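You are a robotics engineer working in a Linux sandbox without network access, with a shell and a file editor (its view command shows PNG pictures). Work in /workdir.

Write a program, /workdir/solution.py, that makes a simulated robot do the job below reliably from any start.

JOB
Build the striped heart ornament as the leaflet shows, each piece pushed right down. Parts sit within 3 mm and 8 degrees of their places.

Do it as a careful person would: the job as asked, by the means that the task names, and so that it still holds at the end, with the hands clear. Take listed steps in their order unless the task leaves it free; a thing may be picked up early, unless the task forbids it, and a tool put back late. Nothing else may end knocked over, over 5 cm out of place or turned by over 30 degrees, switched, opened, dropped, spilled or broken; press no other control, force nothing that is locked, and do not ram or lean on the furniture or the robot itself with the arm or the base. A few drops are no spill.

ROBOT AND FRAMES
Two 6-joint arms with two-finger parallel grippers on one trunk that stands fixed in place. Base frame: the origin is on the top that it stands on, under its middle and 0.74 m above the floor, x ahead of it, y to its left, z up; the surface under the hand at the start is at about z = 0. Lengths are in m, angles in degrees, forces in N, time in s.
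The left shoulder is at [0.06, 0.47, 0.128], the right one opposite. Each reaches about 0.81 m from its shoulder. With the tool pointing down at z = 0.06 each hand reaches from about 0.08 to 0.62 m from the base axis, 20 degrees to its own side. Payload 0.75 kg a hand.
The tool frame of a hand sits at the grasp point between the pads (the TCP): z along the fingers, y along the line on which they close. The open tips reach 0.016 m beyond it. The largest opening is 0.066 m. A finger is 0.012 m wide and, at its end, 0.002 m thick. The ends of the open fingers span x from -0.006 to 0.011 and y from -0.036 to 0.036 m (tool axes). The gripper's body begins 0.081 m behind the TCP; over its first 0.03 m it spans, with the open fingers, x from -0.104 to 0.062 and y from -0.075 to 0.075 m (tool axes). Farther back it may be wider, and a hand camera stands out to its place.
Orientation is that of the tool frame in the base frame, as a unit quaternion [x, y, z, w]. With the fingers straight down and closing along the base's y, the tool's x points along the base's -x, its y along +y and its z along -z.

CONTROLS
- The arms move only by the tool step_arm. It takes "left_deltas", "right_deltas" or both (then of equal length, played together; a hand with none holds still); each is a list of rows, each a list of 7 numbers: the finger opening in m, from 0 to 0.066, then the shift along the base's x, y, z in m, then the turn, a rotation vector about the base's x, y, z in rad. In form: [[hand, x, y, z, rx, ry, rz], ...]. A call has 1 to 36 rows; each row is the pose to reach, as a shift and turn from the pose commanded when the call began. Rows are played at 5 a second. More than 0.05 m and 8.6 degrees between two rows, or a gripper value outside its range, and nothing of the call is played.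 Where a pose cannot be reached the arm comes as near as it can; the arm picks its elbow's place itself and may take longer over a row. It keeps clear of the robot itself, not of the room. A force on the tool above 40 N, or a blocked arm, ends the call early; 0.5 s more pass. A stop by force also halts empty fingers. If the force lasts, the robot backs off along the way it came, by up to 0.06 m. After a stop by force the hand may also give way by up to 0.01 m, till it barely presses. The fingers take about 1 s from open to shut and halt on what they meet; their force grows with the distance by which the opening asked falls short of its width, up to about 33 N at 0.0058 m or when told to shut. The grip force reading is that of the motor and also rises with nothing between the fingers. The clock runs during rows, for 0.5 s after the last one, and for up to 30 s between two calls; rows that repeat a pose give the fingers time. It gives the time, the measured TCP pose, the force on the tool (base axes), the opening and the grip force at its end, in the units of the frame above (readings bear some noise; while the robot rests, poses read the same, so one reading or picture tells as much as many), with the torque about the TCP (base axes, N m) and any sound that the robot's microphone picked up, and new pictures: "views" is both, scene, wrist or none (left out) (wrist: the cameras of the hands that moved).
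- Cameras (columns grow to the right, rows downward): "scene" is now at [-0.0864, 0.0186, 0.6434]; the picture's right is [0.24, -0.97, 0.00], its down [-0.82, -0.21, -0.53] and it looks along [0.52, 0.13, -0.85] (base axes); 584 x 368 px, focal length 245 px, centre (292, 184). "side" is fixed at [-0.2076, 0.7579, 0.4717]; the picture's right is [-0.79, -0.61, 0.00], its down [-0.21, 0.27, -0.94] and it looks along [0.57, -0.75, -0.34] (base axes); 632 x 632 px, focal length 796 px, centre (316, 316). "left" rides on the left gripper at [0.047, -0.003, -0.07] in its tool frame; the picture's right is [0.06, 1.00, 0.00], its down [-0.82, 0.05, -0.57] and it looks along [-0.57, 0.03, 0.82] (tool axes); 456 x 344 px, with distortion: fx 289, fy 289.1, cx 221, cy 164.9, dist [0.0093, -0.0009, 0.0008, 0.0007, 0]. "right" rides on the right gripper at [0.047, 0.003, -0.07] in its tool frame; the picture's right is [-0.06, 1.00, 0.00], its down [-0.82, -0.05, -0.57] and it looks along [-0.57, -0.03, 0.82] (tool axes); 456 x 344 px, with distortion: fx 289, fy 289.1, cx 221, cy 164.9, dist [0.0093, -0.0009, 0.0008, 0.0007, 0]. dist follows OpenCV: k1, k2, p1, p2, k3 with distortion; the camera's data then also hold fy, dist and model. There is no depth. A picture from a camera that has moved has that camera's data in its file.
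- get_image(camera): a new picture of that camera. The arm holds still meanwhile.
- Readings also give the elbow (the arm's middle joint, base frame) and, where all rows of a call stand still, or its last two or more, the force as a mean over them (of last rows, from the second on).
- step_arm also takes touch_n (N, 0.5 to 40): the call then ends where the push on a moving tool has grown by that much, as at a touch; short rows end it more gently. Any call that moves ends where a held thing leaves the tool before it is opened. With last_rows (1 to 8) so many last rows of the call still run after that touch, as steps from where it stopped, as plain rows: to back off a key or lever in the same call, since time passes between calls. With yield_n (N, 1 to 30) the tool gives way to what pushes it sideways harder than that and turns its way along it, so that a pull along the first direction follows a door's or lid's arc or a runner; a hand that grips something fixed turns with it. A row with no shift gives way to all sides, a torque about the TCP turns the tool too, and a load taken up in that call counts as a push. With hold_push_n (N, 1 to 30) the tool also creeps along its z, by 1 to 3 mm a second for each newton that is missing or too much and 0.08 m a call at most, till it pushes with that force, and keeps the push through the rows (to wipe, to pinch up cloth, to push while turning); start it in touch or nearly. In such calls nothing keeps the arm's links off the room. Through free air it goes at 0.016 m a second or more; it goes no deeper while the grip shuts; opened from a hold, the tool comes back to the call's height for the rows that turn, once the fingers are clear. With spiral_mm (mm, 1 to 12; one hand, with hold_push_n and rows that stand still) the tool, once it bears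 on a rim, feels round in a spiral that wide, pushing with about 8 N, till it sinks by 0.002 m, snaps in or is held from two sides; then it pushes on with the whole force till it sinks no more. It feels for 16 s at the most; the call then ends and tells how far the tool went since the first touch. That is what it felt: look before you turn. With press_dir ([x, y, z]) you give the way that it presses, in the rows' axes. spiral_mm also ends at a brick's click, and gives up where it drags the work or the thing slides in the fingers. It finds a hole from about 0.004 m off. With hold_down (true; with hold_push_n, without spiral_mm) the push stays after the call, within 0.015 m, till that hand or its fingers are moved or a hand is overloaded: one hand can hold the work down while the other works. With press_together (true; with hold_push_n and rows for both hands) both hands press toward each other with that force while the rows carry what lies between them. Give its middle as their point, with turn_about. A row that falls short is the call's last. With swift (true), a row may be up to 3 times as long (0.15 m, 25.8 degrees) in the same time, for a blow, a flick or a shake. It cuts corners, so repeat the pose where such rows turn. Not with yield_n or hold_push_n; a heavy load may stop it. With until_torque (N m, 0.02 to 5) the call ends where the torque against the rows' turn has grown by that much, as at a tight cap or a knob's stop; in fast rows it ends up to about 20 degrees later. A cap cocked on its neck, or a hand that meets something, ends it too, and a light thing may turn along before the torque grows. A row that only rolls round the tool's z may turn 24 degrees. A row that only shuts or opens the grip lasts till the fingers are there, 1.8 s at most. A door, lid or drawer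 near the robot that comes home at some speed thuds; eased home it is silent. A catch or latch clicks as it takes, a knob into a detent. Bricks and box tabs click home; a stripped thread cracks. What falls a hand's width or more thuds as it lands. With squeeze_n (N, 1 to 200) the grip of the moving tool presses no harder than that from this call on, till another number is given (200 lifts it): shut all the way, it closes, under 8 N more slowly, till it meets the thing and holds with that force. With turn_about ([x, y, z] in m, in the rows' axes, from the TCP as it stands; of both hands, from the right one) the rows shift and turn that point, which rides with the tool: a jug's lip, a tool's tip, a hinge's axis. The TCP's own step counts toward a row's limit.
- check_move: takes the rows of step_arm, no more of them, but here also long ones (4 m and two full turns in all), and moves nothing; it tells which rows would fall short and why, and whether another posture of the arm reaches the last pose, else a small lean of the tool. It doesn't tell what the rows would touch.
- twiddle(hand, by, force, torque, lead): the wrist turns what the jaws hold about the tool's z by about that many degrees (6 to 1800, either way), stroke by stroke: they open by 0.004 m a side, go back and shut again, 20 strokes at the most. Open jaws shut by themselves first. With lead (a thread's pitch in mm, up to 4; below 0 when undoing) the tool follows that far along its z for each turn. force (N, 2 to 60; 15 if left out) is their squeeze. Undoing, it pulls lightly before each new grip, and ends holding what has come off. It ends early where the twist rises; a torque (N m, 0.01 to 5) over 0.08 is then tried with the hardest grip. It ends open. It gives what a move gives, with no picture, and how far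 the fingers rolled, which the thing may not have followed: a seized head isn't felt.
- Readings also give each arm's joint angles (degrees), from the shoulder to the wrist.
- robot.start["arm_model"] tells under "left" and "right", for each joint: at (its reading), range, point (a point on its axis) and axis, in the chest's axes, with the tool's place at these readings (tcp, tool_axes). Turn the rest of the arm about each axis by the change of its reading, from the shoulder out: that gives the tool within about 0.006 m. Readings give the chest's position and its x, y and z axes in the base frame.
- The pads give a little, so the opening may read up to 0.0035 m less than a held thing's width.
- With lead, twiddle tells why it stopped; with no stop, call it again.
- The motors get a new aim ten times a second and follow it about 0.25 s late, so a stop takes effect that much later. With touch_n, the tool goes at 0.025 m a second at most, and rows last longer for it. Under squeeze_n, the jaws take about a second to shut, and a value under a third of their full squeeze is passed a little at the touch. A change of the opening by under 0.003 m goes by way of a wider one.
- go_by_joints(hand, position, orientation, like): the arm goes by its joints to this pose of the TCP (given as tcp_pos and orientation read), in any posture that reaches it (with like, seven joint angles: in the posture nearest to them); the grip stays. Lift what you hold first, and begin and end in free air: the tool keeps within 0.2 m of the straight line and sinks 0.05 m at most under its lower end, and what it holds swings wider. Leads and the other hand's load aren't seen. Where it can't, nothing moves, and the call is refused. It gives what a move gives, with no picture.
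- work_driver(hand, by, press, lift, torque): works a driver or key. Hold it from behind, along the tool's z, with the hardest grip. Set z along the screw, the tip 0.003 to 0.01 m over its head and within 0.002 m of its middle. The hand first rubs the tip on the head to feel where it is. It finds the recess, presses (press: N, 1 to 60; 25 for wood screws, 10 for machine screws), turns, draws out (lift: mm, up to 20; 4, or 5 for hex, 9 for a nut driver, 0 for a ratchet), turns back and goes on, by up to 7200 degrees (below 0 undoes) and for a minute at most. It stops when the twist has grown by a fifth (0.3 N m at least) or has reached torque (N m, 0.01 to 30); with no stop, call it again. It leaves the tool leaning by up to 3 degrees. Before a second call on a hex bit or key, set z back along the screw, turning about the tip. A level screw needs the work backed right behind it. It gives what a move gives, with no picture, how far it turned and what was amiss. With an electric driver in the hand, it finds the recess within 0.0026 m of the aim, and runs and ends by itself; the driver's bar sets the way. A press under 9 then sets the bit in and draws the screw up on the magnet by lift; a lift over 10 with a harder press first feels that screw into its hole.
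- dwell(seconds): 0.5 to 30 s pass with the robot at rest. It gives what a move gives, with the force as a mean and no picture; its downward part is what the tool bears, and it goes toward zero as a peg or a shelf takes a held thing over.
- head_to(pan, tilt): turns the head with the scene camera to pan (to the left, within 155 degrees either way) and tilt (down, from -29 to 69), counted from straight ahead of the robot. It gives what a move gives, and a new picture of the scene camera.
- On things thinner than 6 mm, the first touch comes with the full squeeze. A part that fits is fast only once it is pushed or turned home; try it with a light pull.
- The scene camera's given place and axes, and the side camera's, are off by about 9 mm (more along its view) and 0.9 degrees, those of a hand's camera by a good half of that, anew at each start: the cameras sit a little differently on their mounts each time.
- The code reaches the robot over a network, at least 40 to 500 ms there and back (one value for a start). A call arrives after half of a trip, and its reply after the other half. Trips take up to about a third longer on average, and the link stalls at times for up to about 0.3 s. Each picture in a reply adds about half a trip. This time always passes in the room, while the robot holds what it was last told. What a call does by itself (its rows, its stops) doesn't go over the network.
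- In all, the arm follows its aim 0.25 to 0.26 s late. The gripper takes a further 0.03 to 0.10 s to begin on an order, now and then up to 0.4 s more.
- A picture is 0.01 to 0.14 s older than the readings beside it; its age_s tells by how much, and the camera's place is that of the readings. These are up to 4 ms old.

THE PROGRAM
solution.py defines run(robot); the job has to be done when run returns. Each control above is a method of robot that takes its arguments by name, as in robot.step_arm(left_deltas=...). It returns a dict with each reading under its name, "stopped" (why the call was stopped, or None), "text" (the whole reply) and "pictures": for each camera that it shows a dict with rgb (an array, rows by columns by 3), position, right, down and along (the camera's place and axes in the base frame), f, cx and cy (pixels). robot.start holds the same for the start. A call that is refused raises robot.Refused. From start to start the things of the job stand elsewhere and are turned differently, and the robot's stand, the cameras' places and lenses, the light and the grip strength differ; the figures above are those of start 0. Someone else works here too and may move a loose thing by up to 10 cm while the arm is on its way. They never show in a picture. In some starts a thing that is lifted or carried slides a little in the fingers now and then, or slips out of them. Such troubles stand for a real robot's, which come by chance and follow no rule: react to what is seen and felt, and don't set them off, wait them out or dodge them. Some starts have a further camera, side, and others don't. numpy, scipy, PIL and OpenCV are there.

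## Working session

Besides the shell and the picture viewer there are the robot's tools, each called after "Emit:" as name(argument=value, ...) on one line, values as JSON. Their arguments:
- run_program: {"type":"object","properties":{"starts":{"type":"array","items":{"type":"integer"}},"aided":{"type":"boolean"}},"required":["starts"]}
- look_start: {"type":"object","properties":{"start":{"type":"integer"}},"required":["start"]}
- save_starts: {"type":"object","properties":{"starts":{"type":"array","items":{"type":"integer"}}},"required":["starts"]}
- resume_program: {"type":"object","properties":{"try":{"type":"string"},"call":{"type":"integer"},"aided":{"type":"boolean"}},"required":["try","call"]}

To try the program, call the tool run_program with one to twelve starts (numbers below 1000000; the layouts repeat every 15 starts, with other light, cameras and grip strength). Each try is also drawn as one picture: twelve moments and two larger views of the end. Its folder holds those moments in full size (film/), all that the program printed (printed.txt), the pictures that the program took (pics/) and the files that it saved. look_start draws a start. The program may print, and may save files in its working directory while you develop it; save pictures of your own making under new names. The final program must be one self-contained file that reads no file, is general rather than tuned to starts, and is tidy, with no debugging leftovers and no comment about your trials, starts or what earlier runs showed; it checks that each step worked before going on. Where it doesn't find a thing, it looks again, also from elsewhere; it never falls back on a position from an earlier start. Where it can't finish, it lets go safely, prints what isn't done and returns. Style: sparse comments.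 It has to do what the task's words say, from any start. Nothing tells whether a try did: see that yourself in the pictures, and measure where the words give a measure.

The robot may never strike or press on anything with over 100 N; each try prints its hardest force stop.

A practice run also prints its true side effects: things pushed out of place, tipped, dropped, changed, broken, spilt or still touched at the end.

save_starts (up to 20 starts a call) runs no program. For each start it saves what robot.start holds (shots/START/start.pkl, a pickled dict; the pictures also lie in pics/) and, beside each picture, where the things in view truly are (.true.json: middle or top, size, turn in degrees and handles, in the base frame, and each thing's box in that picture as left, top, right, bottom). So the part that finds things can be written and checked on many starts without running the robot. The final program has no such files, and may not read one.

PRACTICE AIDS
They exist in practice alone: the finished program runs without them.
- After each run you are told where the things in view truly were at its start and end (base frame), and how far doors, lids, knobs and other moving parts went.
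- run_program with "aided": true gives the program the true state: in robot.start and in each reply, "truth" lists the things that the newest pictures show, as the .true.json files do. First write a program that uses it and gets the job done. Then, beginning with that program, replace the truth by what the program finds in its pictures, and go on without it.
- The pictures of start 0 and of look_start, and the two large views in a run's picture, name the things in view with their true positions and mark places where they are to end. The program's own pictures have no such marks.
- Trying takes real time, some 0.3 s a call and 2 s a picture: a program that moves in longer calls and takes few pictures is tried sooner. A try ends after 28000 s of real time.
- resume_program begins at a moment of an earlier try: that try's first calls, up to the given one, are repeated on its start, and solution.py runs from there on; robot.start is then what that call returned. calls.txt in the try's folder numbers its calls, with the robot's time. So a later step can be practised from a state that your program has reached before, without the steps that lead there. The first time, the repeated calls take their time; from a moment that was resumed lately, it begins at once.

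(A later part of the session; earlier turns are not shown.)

```bash
cd /workdir && cat src/i_job.py
```

```text
# ---------------------------------------------------------------- building

GRIPPED = spread(2, 0.4, 2, 0.6, 3, 0.6)
CREEP = spread(0.3, 0.05, 0.3, 0.1, 0.4, 0.1)
UNCHECKED = spread(0.7, 0.7, 1, 0.7, 0.7, 2)
AIMS = np.array([[0, 0, 0], [0, 0, 0], [1.3, 0, 0], [-1.3, 0, 0], [0, 1.3, 0], [0, -1.3, 0]]) * MM
EASING = np.array([[0.4], [0.8], [1], [1]])
WIGGLE = np.r_[oval(1, 1, -1, 8), oval(1, -1, -1, 8), oval(0, 0, -1, 3)]
TOLERANCE = 2 * MM


class Builder(Scout):
    def planner(self, piece):
        return Planner(self.world, piece, self.base, self.board)

    def sight(self, piece, views):
        """Follows a piece that is about to be gripped, or was just let go."""
        sighting, expected = self.watch(views)[piece], piece.pose
        if sighting.count > 20 and quality(sighting) < LIKELY:
            if quality(self.world.choose(views, piece, [expected], LOOSE)) < LIKELY + 0.1:
                piece.pose = expected
                if not piece.hand:
                    self.world.lose(piece)
                    raise Setback(f"the {piece.name} is not where it was")

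    def approach(self, piece, hand, twin, grip, opening, way):
        """Comes in to a grip by the shifts of the way, from the last to the first."""
        arms, world, (near, far) = self.arms, self.world, way

        def target(step):
            return shift(*step) @ world.pose(piece) @ twin @ grip.pose

        world.loosen(piece, 0.2 * LOOSE)
        planned = target(far)
        views = arms.travel(hand, planned, opening=opening)
        for step in ((near + far) / 2, near, near / 3, 0 * near, 0 * near, 0 * near):
            self.sight(piece, views)
            if distance(planned, target(far)) > 0.012 or angle_between(planned, target(far)) > 12:
                raise Setback(f"the {piece.name} has shifted")
            views = arms.straight(hand, target(step), step=0.01 if step.any() else 0.004)
            if distance(world.tool(hand), target(0 * near)) < 2 * MM:
                break

    def grasp(self, piece, hand, twin, grip, opening, way):
        arms, world = self.arms, self.world
        self.approach(piece, hand, twin, grip, opening, way)
        grasp = inv(world.pose(piece) @ twin) @ world.tool(hand)
        arms.grip(hand, 0)
        if not -6 * MM < world.readings[hand].opening - grip.width < 3 * MM:
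            arms.grip(hand, opening)
            if not piece.hand:
                world.lose(piece)
            arms.straight(hand, *[shift(*step) @ world.tool(hand) for step in way], views="none")
            raise Setback(f"the fingers missed the {piece.name}")
        # the fingers centre and square the piece
        slide = twist_of(inv(grip.pose @ PAD) @ grasp @ PAD) * [1, 0, 1, 0, 1, 0]
        piece.gripped, piece.width = PAD @ inv(grip.pose @ PAD @ nudge(slide)), grip.width
        self.hold(piece, hand, piece.gripped, GRIPPED)

    def give(self, piece, deviations):
        """How a held piece may move, and about what. The camera looks along the dowel and cannot judge that way."""
        pad = inv(piece.pose) @ PAD
        return (deviations * [1, 1, 0.1, 1, 1, 1], shift(*pad[:3, 3])) if piece is self.dowel else (deviations, pad)

    def hold(self, piece, hand, pose, deviations):
        piece.pose = pose
        self.world.put(piece, pose, *self.give(piece, deviations), hand)

    def feel(self, piece, views, shaken=False):
        """Follows the piece in the hand, which may have slid."""
        world = self.world
        world.loosen(piece, *self.give(piece, 0.5 * GRIPPED if shaken else CREEP))
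        if quality(self.watch(views)[piece]) < SURE + (0.2 if shaken else 0.1) and self.clearance(piece) > MM:
            views = views if len(views) > 1 else views + self.arms.picture("scene")
            poses = [piece.gripped] + world.slides(views, piece, piece.gripped)
            world.choose(views, piece, poses, *self.give(piece, GRIPPED), favour=0.05)

    def clearance(self, piece):
        """How far the piece is above the mouth of its support."""
        seat = self.seat_under(piece, self.world.pose(piece))
        return np.inf if seat is None else self.height(piece) - (self.base.pose @ seat)[2, 3] - piece.stroke

    def drag_out(self, piece):
        drag = self.planner(piece).drag()
        if not drag:
            piece.lost = piece.lifts % 4 == 1
            raise Setback(f"the {piece.name} cannot be gripped where it lies")
        plan, pull = drag
        self.arms.park(OTHER[plan.hand])
        self.approach(piece, *plan)
        pressing = shift(z=-8 * MM) @ self.world.tool(plan.hand)
        piece.pose, piece.lost = shift(*pull) @ piece.pose, True
        onward = [shift(*pull + step) @ pressing for step in (0, *plan.way)]
        self.arms.straight(plan.hand, pressing, pressing, *onward, step=0.006, views="none")

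    def pick(self, piece):
        _, plan = self.planner(piece).pick(LIFT - min(self.clearance(piece), 0))
        piece.lifts += 1
        if plan is None:
            return self.drag_out(piece)
        self.arms.park(OTHER[plan.hand])
        self.grasp(piece, *plan)
        piece.origin = tool = self.world.tool(plan.hand)
        self.arms.rise(plan.hand, plan.way[0][2] + 0.01, "none")
        self.feel(piece, self.arms.straight(plan.hand, shift(*plan.way[1]) @ tool), shaken=True)

    def carry(self, piece, *poses, head=False):
        views = self.arms.travel(piece.hand, *[pose @ inv(piece.pose) for pose in poses])
        self.feel(piece, views + (self.arms.picture("scene") if head else []), shaken=True)

    def bring(self, piece, pose):
        self.feel(piece, self.arms.straight(piece.hand, pose @ inv(piece.pose)))

    def let_go(self, piece, opening):
        hand = piece.hand
        self.world.put(piece, self.world.pose(piece), 0.4 * LOOSE)
        self.arms.grip(hand, opening)

    def set_down(self, piece, pose, opening, way):
        hand, (near, far) = piece.hand, way
        self.carry(piece, shift(*far) @ pose)
        for step in (near, near / 3):
            self.bring(piece, shift(*step) @ pose)
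        self.press(piece, pose[2, 3] - 0.012, 3 * MM)
        self.let_go(piece, opening)
        self.sight(piece, self.arms.straight(hand, *[shift(*step) @ self.world.tool(hand) for step in way]))

    def hand_over(self, piece, meeting):
        giver, taker, width = piece.hand, OTHER[piece.hand], piece.width
        self.carry(piece, meeting.place)
        self.bring(piece, meeting.place)
        back = -(meeting.place @ meeting.twin @ meeting.grip.pose)[:3, 2]
        self.grasp(piece, taker, meeting.twin, meeting.grip, meeting.grip.width + PLAY, (0.035 * back, 0.09 * back))
        self.arms.grip(giver, width + 0.012)
        self.arms.straight(giver, self.world.tool(giver) @ shift(z=-0.07), views="none")
        self.arms.park(giver)
        self.feel(piece, self.arms.picture(taker), shaken=True)

    def height(self, piece):
        return self.world.pose(piece)[2, 3]

    def press(self, piece, lowest, push=5 * MM):
        """Lowers the held piece till the soft arm lags by the push, eases off, and tells whether it was stopped."""
        lag = 0
        while lag < push and self.height(piece) > lowest:
            before = self.height(piece)
            self.arms.rise(piece.hand, -3 * MM)
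            sunk = before - self.height(piece)
            lag = lag + 3 * MM - sunk if sunk < 2 * MM else 0
        if lag >= push:
            self.feel(piece, self.arms.rise(piece.hand, lag))
        return lag >= push

    def mouth(self, piece, seat):
        """The piece's pose as it meets its support."""
        return piece.support.pose @ shift(z=piece.stroke) @ inv(piece.support.seat) @ seat

    def enter(self, piece, seat, aim):
        """Steers the piece down onto its support and a little way on; tells whether it went on."""
        def sole():
            return apply(self.world.pose(piece), piece.sole)

        def miss():
            return apply(self.mouth(piece, seat), piece.sole + aim) - sole()

        for height in (0.022, 0.014):
            self.bring(piece, shift(z=height) @ self.mouth(piece, seat))
        for height in (0.009, 0.006, 0.0045, 0.0035, 0.003, 0.003, 0.003):
            self.feel(piece, self.arms.steer(piece.hand, sole(), EASING * np.r_[miss()[:2], min(miss()[2] + height, 0)]))
            if angle_between(self.world.pose(piece), self.mouth(piece, seat)) > 5:
                return False
            if miss()[2] > -6 * MM and norm(miss()[:2]) < 0.6 * MM:
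                break
        for radius in (2 * MM, 3.5 * MM, 0):
            if not self.press(piece, self.mouth(piece, seat)[2, 3] - 6.5 * MM):
                self.feel(piece, self.arms.picture(piece.hand))
                break
            if radius:
                self.arms.steer(piece.hand, sole(), WIGGLE * [radius, radius, 4 * MM])
        return miss()[2] > 5 * MM

    def slide_home(self, piece, seat):
        hand, home = piece.hand, self.base.pose @ seat
        while self.height(piece) - home[2, 3] > 7 * MM:
            before = self.height(piece) - home[2, 3]
            left = max(before - 0.02, 4 * MM)
            self.arms.straight(hand, shift(z=left) @ home @ inv(piece.pose), step=0.004)
            if self.height(piece) - home[2, 3] > (before + left) / 2 + MM:
                break
        self.press(piece, home[2, 3] - 0.012)
        return self.height(piece) - home[2, 3] < np.clip(piece.stroke - 8 * MM, 4.5 * MM, 14 * MM)

    def count_in(self, piece, seat):
        piece.seat = seat
        if piece is self.dowel:
            piece.pose = self.base.pose @ seat
        self.unsettle()

    def release(self, piece, seat):
        """Lets go of a seated piece; a top piece first pulls the stack upright, as the dowel has play."""
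        hand, home = piece.hand, self.base.pose @ seat
        for _ in range(5 if piece in self.pieces[-3:] else 0):
            offset = (home - self.world.pose(piece))[:3, 3] * [1, 1, 0]
            if norm(offset) < 0.7 * MM:
                break
            self.world.see(self.arms.steer(hand, self.world.pose(piece)[:3, 3], EASING * offset))
        self.let_go(piece, piece.width + PLAY)
        self.count_in(piece, seat)
        self.arms.rise(hand, piece.stroke + 0.03, "none")

    def insert(self, piece, goal):
        arms, world, hand = self.arms, self.world, piece.hand
        held, piece.gripped = piece.pose @ inv(goal.twin), piece.gripped @ inv(goal.twin)
        self.hold(piece, hand, held, 0.5 * GRIPPED)
        above = shift(z=0.035) @ self.mouth(piece, goal.seat)
        tool = above @ inv(piece.pose)
        back, aside = -unit(tool[:3, 2] * [1, 1, 0]), tool[:3, 1] * -np.sign(tool[0, 1])
        self.carry(piece, shift(*0.035 * (back + aside)) @ above, above, head=True)
        for aim in AIMS:
            if angle_between(piece.pose, held) > 6 or distance(piece.pose, held) > 8 * MM:
                return
            self.bring(piece, above)
            entered = self.enter(piece, goal.seat, aim)
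            self.unsettle()
            if entered and self.slide_home(piece, goal.seat):
                break
            self.withdraw(piece)
        else:
            raise Setback(f"the {piece.name} does not go on")
        self.release(piece, goal.seat)
        views = arms.travel(hand, shift(*0.02 * back) @ shift(z=0.04 - 0.7 * piece.sole[2]) @ tool, world.tool(hand))
        if quality(self.watch(views + arms.picture("scene"))[piece]) < 0.45:
            self.count_out(piece)

    def withdraw(self, piece):
        """Lifts a held piece straight off its support, if it is on it."""
        for _ in range(3):
            if self.clearance(piece) < 0.012:
                self.arms.rise(piece.hand, 0.04 - self.clearance(piece), "none")
        self.feel(piece, self.arms.picture(piece.hand) + self.arms.picture("scene"), shaken=True)

    def fetch(self, piece, *later):
        self.review(piece)
        seat = self.seat_under(piece, piece.pose)
        if seat is not None and distance(piece.pose, self.base.pose @ seat) < 4 * MM and any(
                angle_between(piece.pose @ twin, self.base.pose @ seat) < 16 for twin in piece.shape.twins):
            self.count_in(piece, seat)
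            self.push_down(piece)
        else:
            self.pick(next(filter(self.hemmed_in, later), piece))

    def hemmed_in(self, piece):
        """Whether a piece had better be moved now, as the ornament will come to stand in the way of it."""
        if piece.accessible or piece.pose is None or piece.lifts > 1 or distance(piece.pose, self.base.pose) > 0.22:
            return False
        planner = self.planner(piece)
        later, _ = planner.when_due.pick()
        piece.accessible = later < 14
        now, plan = (np.inf, None) if piece.accessible else planner.pick()
        return now + 4 < later and planner.spot(plan.hand, plan.grip, piece.shape.rests[:1]) is not None

    def deliver(self, piece):
        self.arms.park(OTHER[piece.hand])
        planner, grip = self.planner(piece), Grip(inv(piece.pose), piece.width)
        goal, balked, piece.balked = planner.goal(piece.hand, grip, margin=0), piece.balked, False
        if goal.cost < 16 * piece.lifts and planner.when_due is planner and not balked:
            try:
                return self.insert(piece, goal)
            except Setback:
                piece.balked = bool(piece.hand)
                raise
        spot = planner.spot(piece.hand, grip, piece.shape.rests[:1] if piece is not self.dowel else [])
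        meeting = None if spot else planner.meeting(piece.hand, grip)[1]
        if meeting:
            return self.hand_over(piece, meeting)
        spot = spot or planner.spot(piece.hand, grip, piece.shape.rests[piece is self.dowel:])
        if spot:
            piece.detours += 1
            return self.set_down(piece, *spot)
        piece.lifts += 1
        raise Setback(f"no better grip on the {piece.name} is to be had")

    def push_down(self, piece):
        """Takes hold of a piece on its seat again, to press and centre it."""
        seat, piece.seat = piece.seat, None
        _, plan = self.planner(piece).pick(LIFT + piece.stroke)
        piece.seat = seat
        if plan:
            self.arms.park(OTHER[plan.hand])
            piece.seat = None
            self.grasp(piece, *plan)
            self.feel(piece, self.arms.picture(plan.hand))
            self.press(piece, (self.base.pose @ seat)[2, 3] - 0.012)
            self.release(piece, seat)

    def inspect(self):
        """How far each piece is from its place, as both hands see it."""
        middle = apply(self.base.pose, np.array([0, 0, 0.11]))
        self.unsettle(UNCHECKED)
        views = [view for hand in HANDS for view in self.close_views(middle, 0.32, 0.55, [hand])] + self.overview()
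        self.unsettle(UNCHECKED)
        sightings = self.world.see(views)
        for lobe in self.pieces[-2:]:
            if quality(sightings[lobe]) < LIKELY:
                self.count_out(lobe)
        return {piece: distance(piece.pose, self.base.pose @ piece.seat) for piece in self.pieces}

    def recover(self):
        for hand in HANDS:
            if not self.arms.held(hand):
                if not self.arms.opening[hand]:
                    self.arms.grip(hand, max(self.world.readings[hand].opening + 0.012, 0.03))
                if self.world.tool(hand)[2, 3] < 0.1:
                    self.arms.back_out(hand)
        for piece in filter(None, map(self.arms.held, HANDS)):
            self.withdraw(piece)

    def build(self):
        """Works till the ornament is whole or patience runs out; returns what is not done."""
        setbacks, touch_ups, troubled = 0, 0, False
        while setbacks < 30 and max(piece.lifts for piece in self.pieces) < 12:
            waiting = sorted((piece for piece in self.pieces if piece.seat is None), key=lambda piece: not piece.hand)
            try:
                if troubled:
                    self.recover()
                troubled = False
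                if self.board.pose is None:
                    self.survey()
                elif self.base.lost:
                    self.find_base()
                elif waiting and waiting[0].hand:
                    self.deliver(waiting[0])
                elif waiting:
                    self.fetch(*waiting)
                else:
                    errors = self.inspect()
                    if max(errors.values()) < TOLERANCE or touch_ups == 4:
                        return [f"the {piece.name} is {error / MM:.0f} mm off"
                                for piece, error in errors.items() if error > 3 * MM]
                    touch_ups += 1
                    self.push_down(max(self.pieces[-2:], key=errors.get))
            except Setback:
                setbacks, troubled = setbacks + 1, True
        missing = [f"the {piece.name} is not in place" for piece in self.pieces if piece.seat is None]
        return missing or ["the ornament could not be checked"]

    def clear_away(self, hand):
        piece = self.arms.held(hand)
        if piece:
            self.withdraw(piece)
            rests = piece.shape.rests[piece is self.dowel:]
            spot = self.planner(piece).spot(hand, Grip(inv(piece.pose), piece.width), rests)
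            if spot:
                self.set_down(piece, *spot)
            else:
                self.arms.park(hand)
                self.press(piece, 0, 3 * MM)
                self.let_go(piece, WIDE)
        self.arms.park(hand)


def run(robot):
    builder = Builder(robot)
    for fault in builder.build():
        print("Not done:", fault)
    for hand in HANDS * 2:
        try:
            builder.clear_away(hand)
        except Setback as reason:
            print(f"The {hand} hand is not clear: {reason}")
```

```bash
cd /workdir && cat src/d_world.py
```

```text
# ---------------------------------------------------------------- estimate

ARM_SPREAD = np.r_[np.array([0.7, 0.7, 0.7, 2.5, 2.5, 2.5]) * DEG,      # joint zeros
                   np.array([0.01, 0.15, 0.2, 0.6, 0.6, 0.6]) * DEG,    # sag for each N m
                   np.array([0.01, 0.1, 0.1, 0.2, 0.2, 0.5]) * DEG,     # play
                   spread(8, 8, 5, 0.7, 0.7, 0.7)]                      # foot
SLACK_SPREAD = np.array([0.03, 0.03, 0.03, 0.08, 0.08, 0.15]) * DEG
MOUNT_SPREAD = spread(3, 3, 6, 0.4, 0.4, 0.5)
LOOSE = spread(5, 5, 5, 4, 7, 5)
FLAT = spread(6, 6, 0.1, 0.05, 0.05, 5)
BENCH = np.array([[0.0, -0.52], [0.62, 0.52]])

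Sighting = namedtuple("Sighting", "count share worst")
Fit = namedtuple("Fit", "states cov sightings")


def quality(sighting):
    return (sighting.share + sighting.worst) / 2


class Thing:
    """Something with a shape and a pose: in the base frame, or in the frame of the hand that has it."""

    def __init__(self, name, shape, colour=None, tracked=True):
        self.name, self.shape, self.colour, self.tracked = name, shape, colour, tracked
        self.pose = self.hand = self.origin = None
        self.lost = False


class World:
    """An iterated Kalman filter over the things' poses and the errors of the arms and cameras."""

    def __init__(self, things, start):
        self.things, self.surveyed = things, False
        self.readings = {hand: Reading(hand, read_tool(start, hand), start[hand + "_width"]) for hand in HANDS}
        self.read_mounts = {}
        self.spreads = {"slack": SLACK_SPREAD, ("mount", "scene"): 2 * MOUNT_SPREAD}
        for hand in HANDS:
            self.spreads.update({("arm", hand): ARM_SPREAD, ("mount", hand): MOUNT_SPREAD})
        self.spreads.update({thing: LOOSE for thing in things})
        ends = np.cumsum([len(s) for s in self.spreads.values()])
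        self.slots = {key: slice(end - len(s), end) for (key, s), end in zip(self.spreads.items(), ends)}
        self.forget_errors()

    def forget_errors(self):
        self.cov = np.diag(np.concatenate(list(self.spreads.values())) ** 2)
        self.mean = np.zeros(len(self.cov))

    def take(self, reply):
        """Takes in the readings of a reply and returns its views."""
        pictures = {name: p for name, p in reply.get("pictures", {}).items() if ("mount", name) in self.slots}
        for hand in HANDS:
            before = self.readings[hand]
            tool = read_tool(reply, hand) if hand + "_tcp_pos" in reply else before.tool
            if hand in pictures:
                # a camera's place is read more finely than the tool's
                camera = read_camera(pictures[hand])
                tool = camera @ inv(self.read_mounts.setdefault(hand, inv(tool) @ camera))
            self.readings[hand] = Reading(hand, tool, reply.get(hand + "_width", before.opening), before)
        return [View(name, picture, dict(self.readings)) for name, picture in pictures.items()]

    def mount(self, hand):
        return self.read_mounts[hand] @ nudge(self.mean[self.slots["mount", hand]])

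    def loosen(self, key, deviations, about=np.eye(4)):
        A = adjoint(about) * deviations
        self.cov[self.slots[key], self.slots[key]] += A @ A.T

    def put(self, thing, pose, deviations, about=np.eye(4), hand=None):
        thing.pose, thing.hand, thing.lost = pose, hand, False
        self.spreads[thing] = deviations
        self.cov[self.slots[thing], :] = self.cov[:, self.slots[thing]] = 0
        self.loosen(thing, deviations, about)

    def lose(self, thing):
        thing.pose, thing.hand, thing.lost = self.pose(thing), None, True

    def put_on(self, thing, support, relative, deviations, about=np.eye(4)):
        """Places a thing relative to another, so that it shares that one's error."""
        self.put(thing, support.pose @ relative, deviations, about=about)
        F = np.eye(len(self.mean))
        F[self.slots[thing], self.slots[support]] = adjoint(inv(relative))
        self.cov = F @ self.cov @ F.T

    def true_tool(self, reading, x, slack=0):
        """Where the tool is for the state x, and the twists by which the state moves it."""
        points, axes, torque = reading.screws
        arm, shoulder = self.slots["arm", reading.hand], SHOULDER[reading.hand]
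        gains = np.array([np.ones(6), torque, np.tanh(torque / 0.02)])
        errors = (gains * x[arm][:18].reshape(3, 6)).sum(0) + reading.slack + slack * x[self.slots["slack"]]
        T = shoulder @ nudge(x[arm][18:]) @ inv(shoulder)
        for point, axis, error in zip(points, axes, errors):
            T = T @ nudge(np.r_[point, axis * error]) @ shift(*-point)
        screws, J = np.c_[np.cross(points, axes), axes].T, np.zeros((6, len(x)))
        J[:, self.slots["slack"]] = slack * screws
        J[:, arm] = np.hstack([screws * gain for gain in gains] + [adjoint(shoulder)])
        return T @ reading.tool, J

    def tool(self, hand):
        return self.true_tool(self.readings[hand], self.mean)[0]

    def as_read(self, hand, T):
        """What the motors read when the tool truly has the pose T."""
        read = T
        for _ in range(3):
            read = read @ inv(self.true_tool(Reading(hand, read, 0, self.readings[hand]), self.mean)[0]) @ T
        return read

    def pose(self, thing):
        return self.tool(thing.hand) @ thing.pose if thing.hand else thing.pose

    def known(self):
        return [thing for thing in self.things if thing.pose is not None]

    def tracked(self):
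        return [thing for thing in self.known() if thing.tracked and not thing.lost]

    def layout(self, view, x):
        """Poses and their derivatives for the hands, the camera and the things."""
        frames = {hand: self.true_tool(view.readings[hand], x, hand == view.camera) for hand in HANDS}
        frames[None] = np.eye(4), np.zeros((6, len(x)))

        def riding(hand, pose, key):
            T, J = frames[hand][0] @ pose @ nudge(x[self.slots[key]]), frames[hand][1].copy()
            J[:, self.slots[key]] = adjoint(T)
            return T, J

        hand = view.camera if view.camera in HANDS else None
        frames["camera"] = riding(hand, self.read_mounts[hand] if hand else view.read, ("mount", view.camera))
        frames.update({thing: riding(thing.hand, thing.pose, thing) for thing in self.known()})
        return frames

    def camera(self, view):
        return self.layout(view, self.mean)["camera"][0]

    def mask(self, view, things=()):
        """Marks where the arms and some things are in a picture."""
        frames = self.layout(view, self.mean)
        solids = [part for thing in things for part in thing.shape.at(frames[thing][0])]
        for hand, reading in view.readings.items():
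            parts = hand_solids(frames[hand][0], reading.opening)
            solids += parts[:2] if hand == view.camera else parts + limb_solids(hand, reading.q)
        view.cover([(solid, inv(frames["camera"][0]) @ T) for solid, T in solids], 2)

    def outline(self, view, thing, frames):
        eye, screens, backdrops = inv(frames["camera"][0]), [], []
        for other in self.known():
            if other is not thing and other.shape is not BOARD:
                alike = other.colour == thing.colour and thing.colour in PAINTS
                (backdrops if alike else screens).extend(other.shape.at(eye @ frames[other][0]))
        return view.outline(thing.shape, eye @ frames[thing][0], screens, backdrops)

    def measure(self, view, line, colour, A, reach):
        """Seeks an outline's edges as far off as its doubt asks for, but within reach."""
        p = line.points
        pull = np.c_[line.normals, -(line.normals * p[:, :2]).sum(1) / p[:, 2]] * view.focal[0] / p[:, 2:]
        rows = np.c_[pull, np.cross(p, pull)]
        doubt = np.sqrt(((rows @ (A @ self.cov @ A.T)) * rows).sum(1))
        span = np.minimum(reach, 2.5 + 3 * np.maximum(doubt, np.median(doubt)))
        moves, found = (view.colour_steps if colour and span.max() > 6 else view.edge_steps)(line, colour, span[:, None])
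        shared = np.bincount(line.stretch, found)[line.stretch]
        bias = 0.06 + (0.08 * MM * view.focal[0] / p[:, 2]) ** 2 + (line.sliver / 2) ** 2
        return rows, moves, found / (0.15 + shared * bias) / np.maximum(1, span / 3) ** 2, span

    def solve(self, views, subjects, reach=60.0, trust=1.0, guess=None):
        """Fits the state, with a slack for each view; subjects gives (outline, colour, derivative)."""
        size, count = len(self.mean), len(views)
        places = {view: np.r_[size + 6 * k:size + 6 * k + 6, 6:size] for k, view in enumerate(views)}
        torques = np.array([view.readings.get(view.camera, view.readings["left"]).screws[2] for view in views])
        slack = (SLACK_SPREAD * (1 + 1.5 * (np.abs(torques) < 0.03))).ravel()
        mean = np.r_[self.mean, np.zeros(6 * count)]
        prior = np.diag(np.r_[np.zeros(size), slack ** -2])
        prior[:size, :size] = np.linalg.inv(self.cov)
        x, finishing = mean if guess is None else np.r_[guess, np.zeros(6 * count)], 2
        while finishing:
            terms = []
            for view, place in places.items():
                frames = self.layout(view, x[place])
                camera, camera_J = frames["camera"]
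                for line, colour, J in subjects(view, frames):
                    if len(line.points) >= 4:
                        A = adjoint(inv(camera)) @ (J - camera_J)
                        used = A.any(0)
                        terms.append((place[used], A[:, used], *self.measure(view, line, colour, A, reach)))
            step = np.zeros(len(x))
            for sharpness in (1, 3, 4):
                information, gradient = prior.copy(), prior @ (mean - x)
                for used, A, rows, moves, weights, span in terms:
                    weights = trust * weights / (1 + ((moves - rows @ (A @ step[used])) * sharpness / span) ** 2)
                    information[np.ix_(used, used)] += A.T @ (rows.T @ (rows * weights[:, None])) @ A
                    gradient[used] += A.T @ (rows.T @ (weights * moves))
                step = np.linalg.solve(information, gradient)
            x = x + step
            reach = max(2, 0.7 * max([term[-1].max() for term in terms], default=0))
            finishing -= reach == 2
        cov = np.linalg.inv(information)[:size, :size]
        return {view: x[place] for view, place in places.items()}, (cov + cov.T) / 2

    def fit(self, views, things, **options):
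        """The best state for some views, and how much of each thing's outline bears it out."""
        def subjects(view, frames):
            return [(self.outline(view, thing, frames), thing.colour, frames[thing][1]) for thing in things]

        for view in views:
            self.mask(view)
        states, cov = self.solve(views, subjects, **options)
        return Fit(states, cov, self.sightings(states, things))

    def sightings(self, states, things):
        sums = {thing: np.zeros(3) for thing in things}
        for view, x in states.items():
            frames = self.layout(view, x)
            for thing in things:
                line = self.outline(view, thing, frames)
                if len(line.points) >= 4:
                    sums[thing] += len(line.points) * np.r_[1, view.confirms(line, thing.colour)]
        return {thing: Sighting(total[0], *total[1:] / max(1, total[0])) for thing, total in sums.items()}

    def accept(self, states, cov, _=None):
        for view, x in states.items():
            if view.camera in HANDS:
                view.readings[view.camera].slack += x[self.slots["slack"]]
        for thing in self.known():
            thing.pose = thing.pose @ nudge(x[self.slots[thing]])
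        self.mean, self.cov = x.copy(), cov
        for key in self.things + ["slack"]:
            self.mean[self.slots[key]] = 0

    def see_fingers(self, view):
        def fingers(view, frames):
            tool, J = frames[view.camera]
            T, half = inv(frames["camera"][0]) @ tool, view.readings[view.camera].opening / 2
            return [(view.outline(shape, T @ shift(y=side * half)), "black", J) for side, shape in FINGERS.items()]

        view.cover([], 0)
        self.accept(*self.solve([view], fingers))

    def see(self, views, things=None, **options):
        """Updates the estimate from the things that some views bear out."""
        first = fit = self.fit(views, things or self.tracked(), **options)
        agreeing = [thing for thing, sighting in fit.sightings.items() if sighting.share > 0.55 or not sighting.count]
        if len(agreeing) < len(fit.sightings):
            fit = self.fit(views, agreeing, **options)
        self.accept(*fit)
        return first.sightings | fit.sightings

    def choose(self, views, thing, poses, deviations, about=np.eye(4), favour=0):
        """Fits a thing from each of some poses and keeps the best fit, which with a favour may be the present one."""
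        def trial(reach, bonus=0):
            fit = self.fit(views, [thing], reach=reach)
            sighting = fit.sightings[thing]
            merit = quality(sighting) * sighting.count / (sighting.count + 8 * len(views))
            return merit + bonus, thing.pose @ nudge(fit.states[views[0]][self.slots[thing]]), self.cov.copy()

        trials = [trial(5, favour)] if favour else []
        for pose, reach in itertools.product(poses, (5, 30)):
            self.put(thing, pose, deviations, about, thing.hand)
            trials.append(trial(reach))
        _, thing.pose, self.cov = max(trials, key=lambda result: result[0])
        return self.see(views, [thing], reach=3)[thing]

    def recalibrate(self, finger_views, views):
        """Fits everything afresh to all views at once."""
        guess = self.mean
        self.forget_errors()
        for view in finger_views + views:
            for reading in view.readings.values():
                reading.slack[:] = 0
        for view in finger_views:
            self.see_fingers(view)
        fit = self.fit(views, self.tracked(), guess=guess, reach=12)
        good = [thing for thing, sighting in fit.sightings.items() if sighting.share > 0.7]
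        self.accept(*(self.fit(views, good, guess=guess, reach=12) if 2 < len(good) < len(fit.sightings) else fit))
        return fit.sightings

    def slides(self, views, thing, gripped):
        """The likeliest poses of a held thing that may have slid or swung from where it was gripped."""
        tools = {view: inv(self.camera(view)) @ self.tool(thing.hand) for view in views}
        shifts = box(np.arange(-24, 25), [0], np.arange(-24, 25)) * 0.7 * MM
        found = []
        for swing in np.arange(-24, 25, 3):
            pose = PAD @ turn("y", swing) @ inv(PAD) @ gripped
            agreeing, seen = sum(view.agreement(view.outline(thing.shape, T @ pose), thing.colour, shifts @ T[:3, :3].T)
                                 for view, T in tools.items())
            pads = apply(inv(pose), PAD[:3, 3] - shifts)
            pinched = np.any([solid.apart(pads) < 5 * MM for solid in thing.shape.solids], 0)
            scores = pinched + agreeing / (seen + 0.1) - 3 * norm(shifts, axis=1) - 0.002 * abs(swing)
            found.append((scores.max(), shift(*shifts[scores.argmax()]) @ pose))
        return [pose for _, pose in sorted(found, key=lambda pair: -pair[0])[:3]]

    def ground(self, points):
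        """The height of the bench, the board or the base under some points."""
        heights = np.zeros(len(points))
        for thing in self.known():
            if thing.shape in (BOARD, BASE):
                solid = thing.shape.solids[0]
                over = solid.apart(apply(inv(thing.pose), points) * [1, 1, 0] + solid.centre) < 0
                heights = np.maximum(heights, over * apply(thing.pose, solid.corners)[:, 2].max())
        return heights

    def search(self, views, thing, stances, area=BENCH, grounded=False, step=2 * MM):
        """Slides a thing over the bench in each stance; gives the best (score, pose), well apart."""
        for view in views:
            self.mask(view, [other for other in self.known() if other is not thing and not other.lost
                             and other.shape not in (BOARD, BASE) and thing.tracked])
        eyes = {view: inv(self.camera(view)) for view in views}
        lift = np.array([0, 0, np.mean([T[2, 3] for T in stances])])
        cells = box(np.arange(-10, 11), np.arange(-10, 11), [0]) * step
        hints = {view: view.hints(thing.colour) if thing.tracked else np.ones_like(view.light) for view in views}

        def scores(lines, shifts, points):
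            agreeing, seen = sum(view.agreement(Outline(*[column[::1 + len(column) // points] for column in line]),
                                                thing.colour, shifts @ eyes[view][:3, :3].T) for view, line in lines)
            return agreeing / (seen + 0.3 * len(views) ** 0.5)

        found = []
        for tile in box(*[np.arange(low + 10 * step, high + 10 * step, 21 * step) for low, high in area.T], [0]):
            likely, votes, cells[:, 2] = {}, 0, grounded * self.ground(tile + cells)
            for view, eye in eyes.items():
                pixels = view.project(apply(eye, tile + cells + lift))
                likely[view] = view.shows(pixels) & (sample(hints[view], pixels[None])[0] > 0.5)
                votes += 3 * likely[view] - view.shows(pixels)
            shifts = cells[votes > 0]
            for stance in stances if len(shifts) else ():
                lines = [(view, view.outline(thing.shape, eye @ shift(*tile) @ stance, clip=False))
                         for view, eye in eyes.items() if likely[view].any()]
                short = shifts[np.argsort(-scores(lines, shifts, 30))[:12]]
                final = scores(lines, short, 200)
                found.append((final.max(), shift(*tile + short[final.argmax()]) @ stance))
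        best = []
        for score, pose in sorted(found, key=lambda pair: -pair[0]):
            if len(best) < 5 and all(distance(pose, other) > 0.03 for _, other in best):
                best.append((score, pose))
        return best


def surroundings(points, margin):
    return np.clip([points[:, :2].min(0) - margin, points[:, :2].max(0) + margin], *BENCH)


def stances(shape, rests, floors, step, around=None):
    """The different ways in which a shape can lie over the origin."""
    poses = []
    for rest in rests:
        period = next(a for a in (30, 90, 180, 360)
                      if any(angle_between(turn("z", a) @ rest, rest @ twin) < 1 for twin in shape.twins))
        angles = np.arange(0, period, step) if period > 30 else [0]
        if around is not None:
            angles = around + step * np.arange(-3, 4)
        poses += [shift(z=floor - shape.foot(rest)) @ turn("z", a) @ rest for a in angles for floor in floors]
    return poses
```

```bash
cd /workdir && cat dev/build.py && cat dev/logger.py 2>/dev/null; ls dev; cat dev/low.py; cat dev/lg.sh
```

```text
import glob,sys
src='\n\n'.join(open(f).read() for f in sorted(glob.glob('/workdir/src/*.py')))
open('/workdir/dev/sol.py','w').write(src)
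if len(sys.argv)>1:
    open('/workdir/solution.py','w').write(src+''.join('\n\n'+open(f'/workdir/dev/{n}.py').read() for n in sys.argv[1:] if n!='final'))
build.py
dbg.py
drop.py
e.py
ed.py
errs.py
fake.py
fric.py
layouts.py
lg.sh
log.py
log.txt
low.py
mkstate.py
mon.sh
moved.py
raw.py
raw2.py
replay.py
res.py
rp.sh
scen.py
slid.py
smoke.py
sol.py
state.py
survey0.py
t1.py
t10.py
t2.py
t3.py
t4.py
t5.py
t6.py
t7.py
t8.py
t9.py
tbias.py
tcal.py
tdet.py
top.py
tplan.py
trand.py
"""low sightings of the base and of seated pieces in logs"""
import sys,re,glob
for f in sorted(sum([glob.glob(f'/workdir/runs/{a}*/log.txt') for a in sys.argv[1:]],[])):
    seated={'ba'};out=[];fake=False
    for l in open(f):
        w=l.split()
        if len(w)<3: continue
        if w[1]=='JUMP': fake=True
        if w[2]=='find_base': fake=False
        if w[2]=='release': seated.add(w[3])
        if w[1]=='see' and not fake:
            for n,c,s,x in re.findall(r' ([a-z][a-z12])(\d+):(\d+)/(-?\d+)',l.split('|')[0]):
                if n in seated and int(c)>15 and int(s)+int(x)<100: out.append(f'{w[0]}{w[2]}:{n}{c}:{s}/{x}')
    if out: print(f.split('/')[-2],len(out),*out[:14])
#!/bin/bash
# lg.sh RUN FROM TO [width]: condensed log
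grep -v "  !\|  see\|    mv\|press\|choose" /workdir/runs/$1/log.txt | awk -v a=$2 -v b=$3 '$1>=a && $1<=b' | sed 's/  */ /g' | cut -c1-${4:-140}
```

```bash
cd /workdir && cat dev/log.py; cat dev/drop.py dev/fake.py; ls runs | tail -20
```

```text
import os, pickle, time, traceback, functools, sys
np.set_printoptions(precision=1,suppress=True,linewidth=250)
class Rec:
    def __init__(s,robot): s.robot=robot;s.start=robot.start;s.Refused=robot.Refused;s.n=0;s.f=open('log.pkl','wb') if 'replay' not in type(robot).__dict__ and type(robot).__name__!='Fake' else None;s.note('start',{},robot.start)
    def note(s,n,kw,r):
        s.last=r
        if s.f: pickle.dump((n,kw,{**r,'pictures':{c:{k:v for k,v in p.items() if k!='rgb'} for c,p in r.get('pictures',{}).items()}}),s.f);s.f.flush()
        for t in r.get('truth') or []:
            if 'oval' in t['name']: s.base=t
        x=[l[:150] for l in r.get('text','').split('\n') if l and not l.startswith(('left_','right_','chest','head','clock')) and 'joints allow' not in l and n=='step_arm']
        if x: LOG('   !',x)
    def __getattr__(s,n):
        def f(**kw):
            if time.time()-DEV['t']>4500 or DEV.get('sb',0)>14: raise RuntimeError('dev limit')
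            r=getattr(s.robot,n)(**kw);s.n=s.robot.n if 'replay' in type(s.robot).__dict__ else s.n+1;s.note(n,kw,r);return r
        return f
DEV={}
def LOG(*a): print(DEV['r'].n if 'r' in DEV else 0,*a,file=DEV['f'],flush=True)
def short(t): return {'first red lobe':'r1','second red lobe':'r2'}.get(t.name,t.name[:2])
def truth_of(t):
    b=DEV['b'];r=DEV['r'];B=b.base.pose
    if t.pose is None or B is None: return ''
    G=shift(0,0,.025)@turn('z',90*np.sign(B[1,0]))@inv(B);T=G@b.world.pose(t);p=T[:3,3]
    o=f"{short(t)}{p*1e3} lean{T[:2,2]/DEG} yaw{heading(T)%180-90:.1f}"
    k={'spool':'wooden'}.get(t.name,t.colour+' heart' if t.colour else t.name)
    c=[x for x in r.last.get('truth') or [] if k in x['name']]
    if c and 'base' in r.__dict__:
        o0=np.r_[r.base['centre'][:2],0];x=min(c,key=lambda x:norm(x['centre']-o0-p));q=x['centre']-o0-[0,0,.006*(t.colour=='pink')]
        o+=f" T{np.round(q*1e3).astype(int)} t{x['tilt']} y{x['yaw']%180-90:.0f}"
    return o
def brief(x):
    if isinstance(x,Thing): return short(x)
    if isinstance(x,(str,bool,np.bool_,Sighting)) or x is None: return str(x) if not isinstance(x,Sighting) else f'{x.count:.0f}:{100*x.share:.0f}/{100*x.worst:.0f}'
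    if isinstance(x,(float,int)): return f'{x:.3f}'
    if isinstance(x,Grip): return f"{np.degrees(np.arcsin(-x.pose[0,2])):.0f}/{(x.pose@PAD)[:3,3]*1e3}"
    return ''
def trace(cls,name,after=False):
    g=getattr(cls,name)
    @functools.wraps(g)
    def f(s,*a,**k):
        if not after: LOG('==',name,*filter(None,map(brief,a)),f't={time.time()-DEV["t"]:.0f}')
        r=g(s,*a,**k)
        if after or isinstance(r,(bool,np.bool_)): LOG('  ',name,*filter(None,map(brief,a)),'->',brief(r),*[truth_of(t) for t in a if isinstance(t,Piece)])
        return r
    setattr(cls,name,f)
for n in ('find','find_base','tour','review'): trace(Scout,n)
for n in ('grasp','drag_out','insert','enter','slide_home','set_down','hand_over','let_go','push_down','release','withdraw','inspect','recover'):
    if hasattr(Builder,n): trace(Builder,n)
trace(Arms,'back_out');trace(Scout,'identify',True);trace(World,'choose',True);trace(Builder,'press',True)
def _wrap():
    see,recal,send,init=World.see,World.recalibrate,Arms.send,Scout.__init__
    def see2(s,views,things=None,**k):
        r=see(s,views,things,**k)
        if not k:
            cur=[t for t in s.known() if t.hand] or [p for p in DEV['b'].pieces if p.seat is not None][-1:]+[p for p in DEV['b'].pieces if p.seat is None][:1]
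            LOG('  see',''.join(v.camera[0] for v in views),' '.join(short(t)+brief(x) for t,x in r.items() if x.count>10 and (t in cur or x.share<.7)),'|',*[truth_of(t) for t in cur])
        if 'hook' in DEV: DEV['hook'](s,views,r,k)
        return r
    def recal2(s,*a):
        r=recal(s,*a);LOG('recal',' '.join(short(t)+brief(x) for t,x in r.items()));return r
    def send2(s,hand,*a,**k):
        try: return send(s,hand,*a,**k)
        finally:
            t=s.held(hand)
            if t: LOG('    mv',truth_of(t),'F',np.array(DEV['r'].last[hand+'_force']).round(),'w',DEV['r'].last[hand+'_width'])
    chk=getattr(Scout,'check_stack',None)
    def chk2(s,r):
        if sys._getframe(1).f_code.co_name=='review': LOG('  see S',' '.join(short(t)+brief(x) for t,x in r.items() if t is s.base or x.share<.7))
        return chk(s,r)
    Scout.check_stack=chk2
    def init2(s,robot): DEV['b']=s;init(s,robot)
    World.see,World.recalibrate,Arms.send,Scout.__init__=see2,recal2,send2,init2
    Setback.__init__=lambda s,m:(LOG('SETBACK',m),DEV.update(sb=DEV.get('sb',0)+1),Exception.__init__(s,m))[1]
_wrap();_run=run
def run(robot):
    DEV.update(f=open('log.txt','w'),t=time.time());DEV['r']=Rec(robot)
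    try: _run(DEV['r'])
    except Exception: LOG('CRASH',traceback.format_exc());print('CRASH')
    LOG('END',f't={time.time()-DEV["t"]:.0f} cpu={time.process_time():.0f}',*['\n   '+truth_of(p) for p in DEV['b'].pieces])
def _inject():
    send=Arms.send;st={}
    def send2(s,hand,poses,views='wrist'):
        b=DEV['b'];t=s.held(hand)
        if 'plan' not in st:
            rng=np.random.default_rng(int(abs(b.robot.start['left_tcp_pos'][0]*1e4)+abs(b.robot.start['right_tcp_pos'][1]*1e7)+abs(b.robot.start['left_force'][0]*10)))
            st['rng']=rng;st['plan']={b.pieces[k]:rng.integers(1,3) for k in rng.choice(9,1,replace=False)};LOG('DROPS',{short(k):v for k,v in st['plan'].items()})
        if t in st['plan'] and len(poses)>4:
            st['plan'][t]-=1
            if st['plan'][t]<0:
                del st['plan'][t];k=st['rng'].integers(1,max(2,min(len(poses),30)-8));real=DEV['r'].robot
                class P:
                    def __getattr__(q,n): return getattr(real,n)
                    def step_arm(q,**kw):
                        DEV['r'].robot=real;rows=[list(r) for r in kw[hand+'_deltas']]
                        while len(rows)<k+8: rows.append(list(rows[-1]))
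                        for r in rows[k:k+3]: r[0]=t.width+.012
                        kw[hand+'_deltas']=rows;LOG('DROP',short(t),k,len(rows));return real.step_arm(**kw)
                DEV['r'].robot=P()
        return send(s,hand,poses,views)
    Arms.send=send2
_inject()
def _fake():
    """makes the estimate of the base jump, as if the base had been moved the other way"""
    send=Arms.send;st={}
    def send2(s,hand,poses,views='wrist'):
        b=DEV['b'];t=s.held(hand)
        if 'k' not in st:
            rng=st['rng']=np.random.default_rng(int(abs(b.robot.start['left_tcp_pos'][0]*1e4)+abs(b.robot.start['right_tcp_pos'][0]*1e7)))
            st['k']=rng.choice([0,0,0,1,3,5]);st['held']=st['k']==0 or rng.uniform()<.5;LOG('FAKE',st['k'],st['held'])
        stack=[p for p in b.pieces if p.seat is not None]
        if len(stack)==st['k'] and bool(t)==st['held'] and 'done' not in st and (t or distance(poses[-1],PARKED[hand])<.05):
            st['done']=1;a=st['rng'].uniform(0,6.3);B=b.base.pose;D=shift(*st['rng'].uniform(.04,.1)*np.array([np.cos(a),np.sin(a)]))@B@turn('z',st['rng'].uniform(-8,8))@inv(B)
            for p in stack+[b.base]: p.pose=D@p.pose
            LOG('JUMP',(b.base.pose-B)[:2,3]*1e3)
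        return send(s,hand,poses,views)
    Arms.send=send2
_fake()
022_start71
023_start74
023_start77
023_start79
023_start80
023_start81
023_start82
023_start84
023_start86
024_start81
025_start82
026_start81
027_start75
027_start76
027_start78
027_start83
027_start85
027_start87
027_start88
027_start89
```

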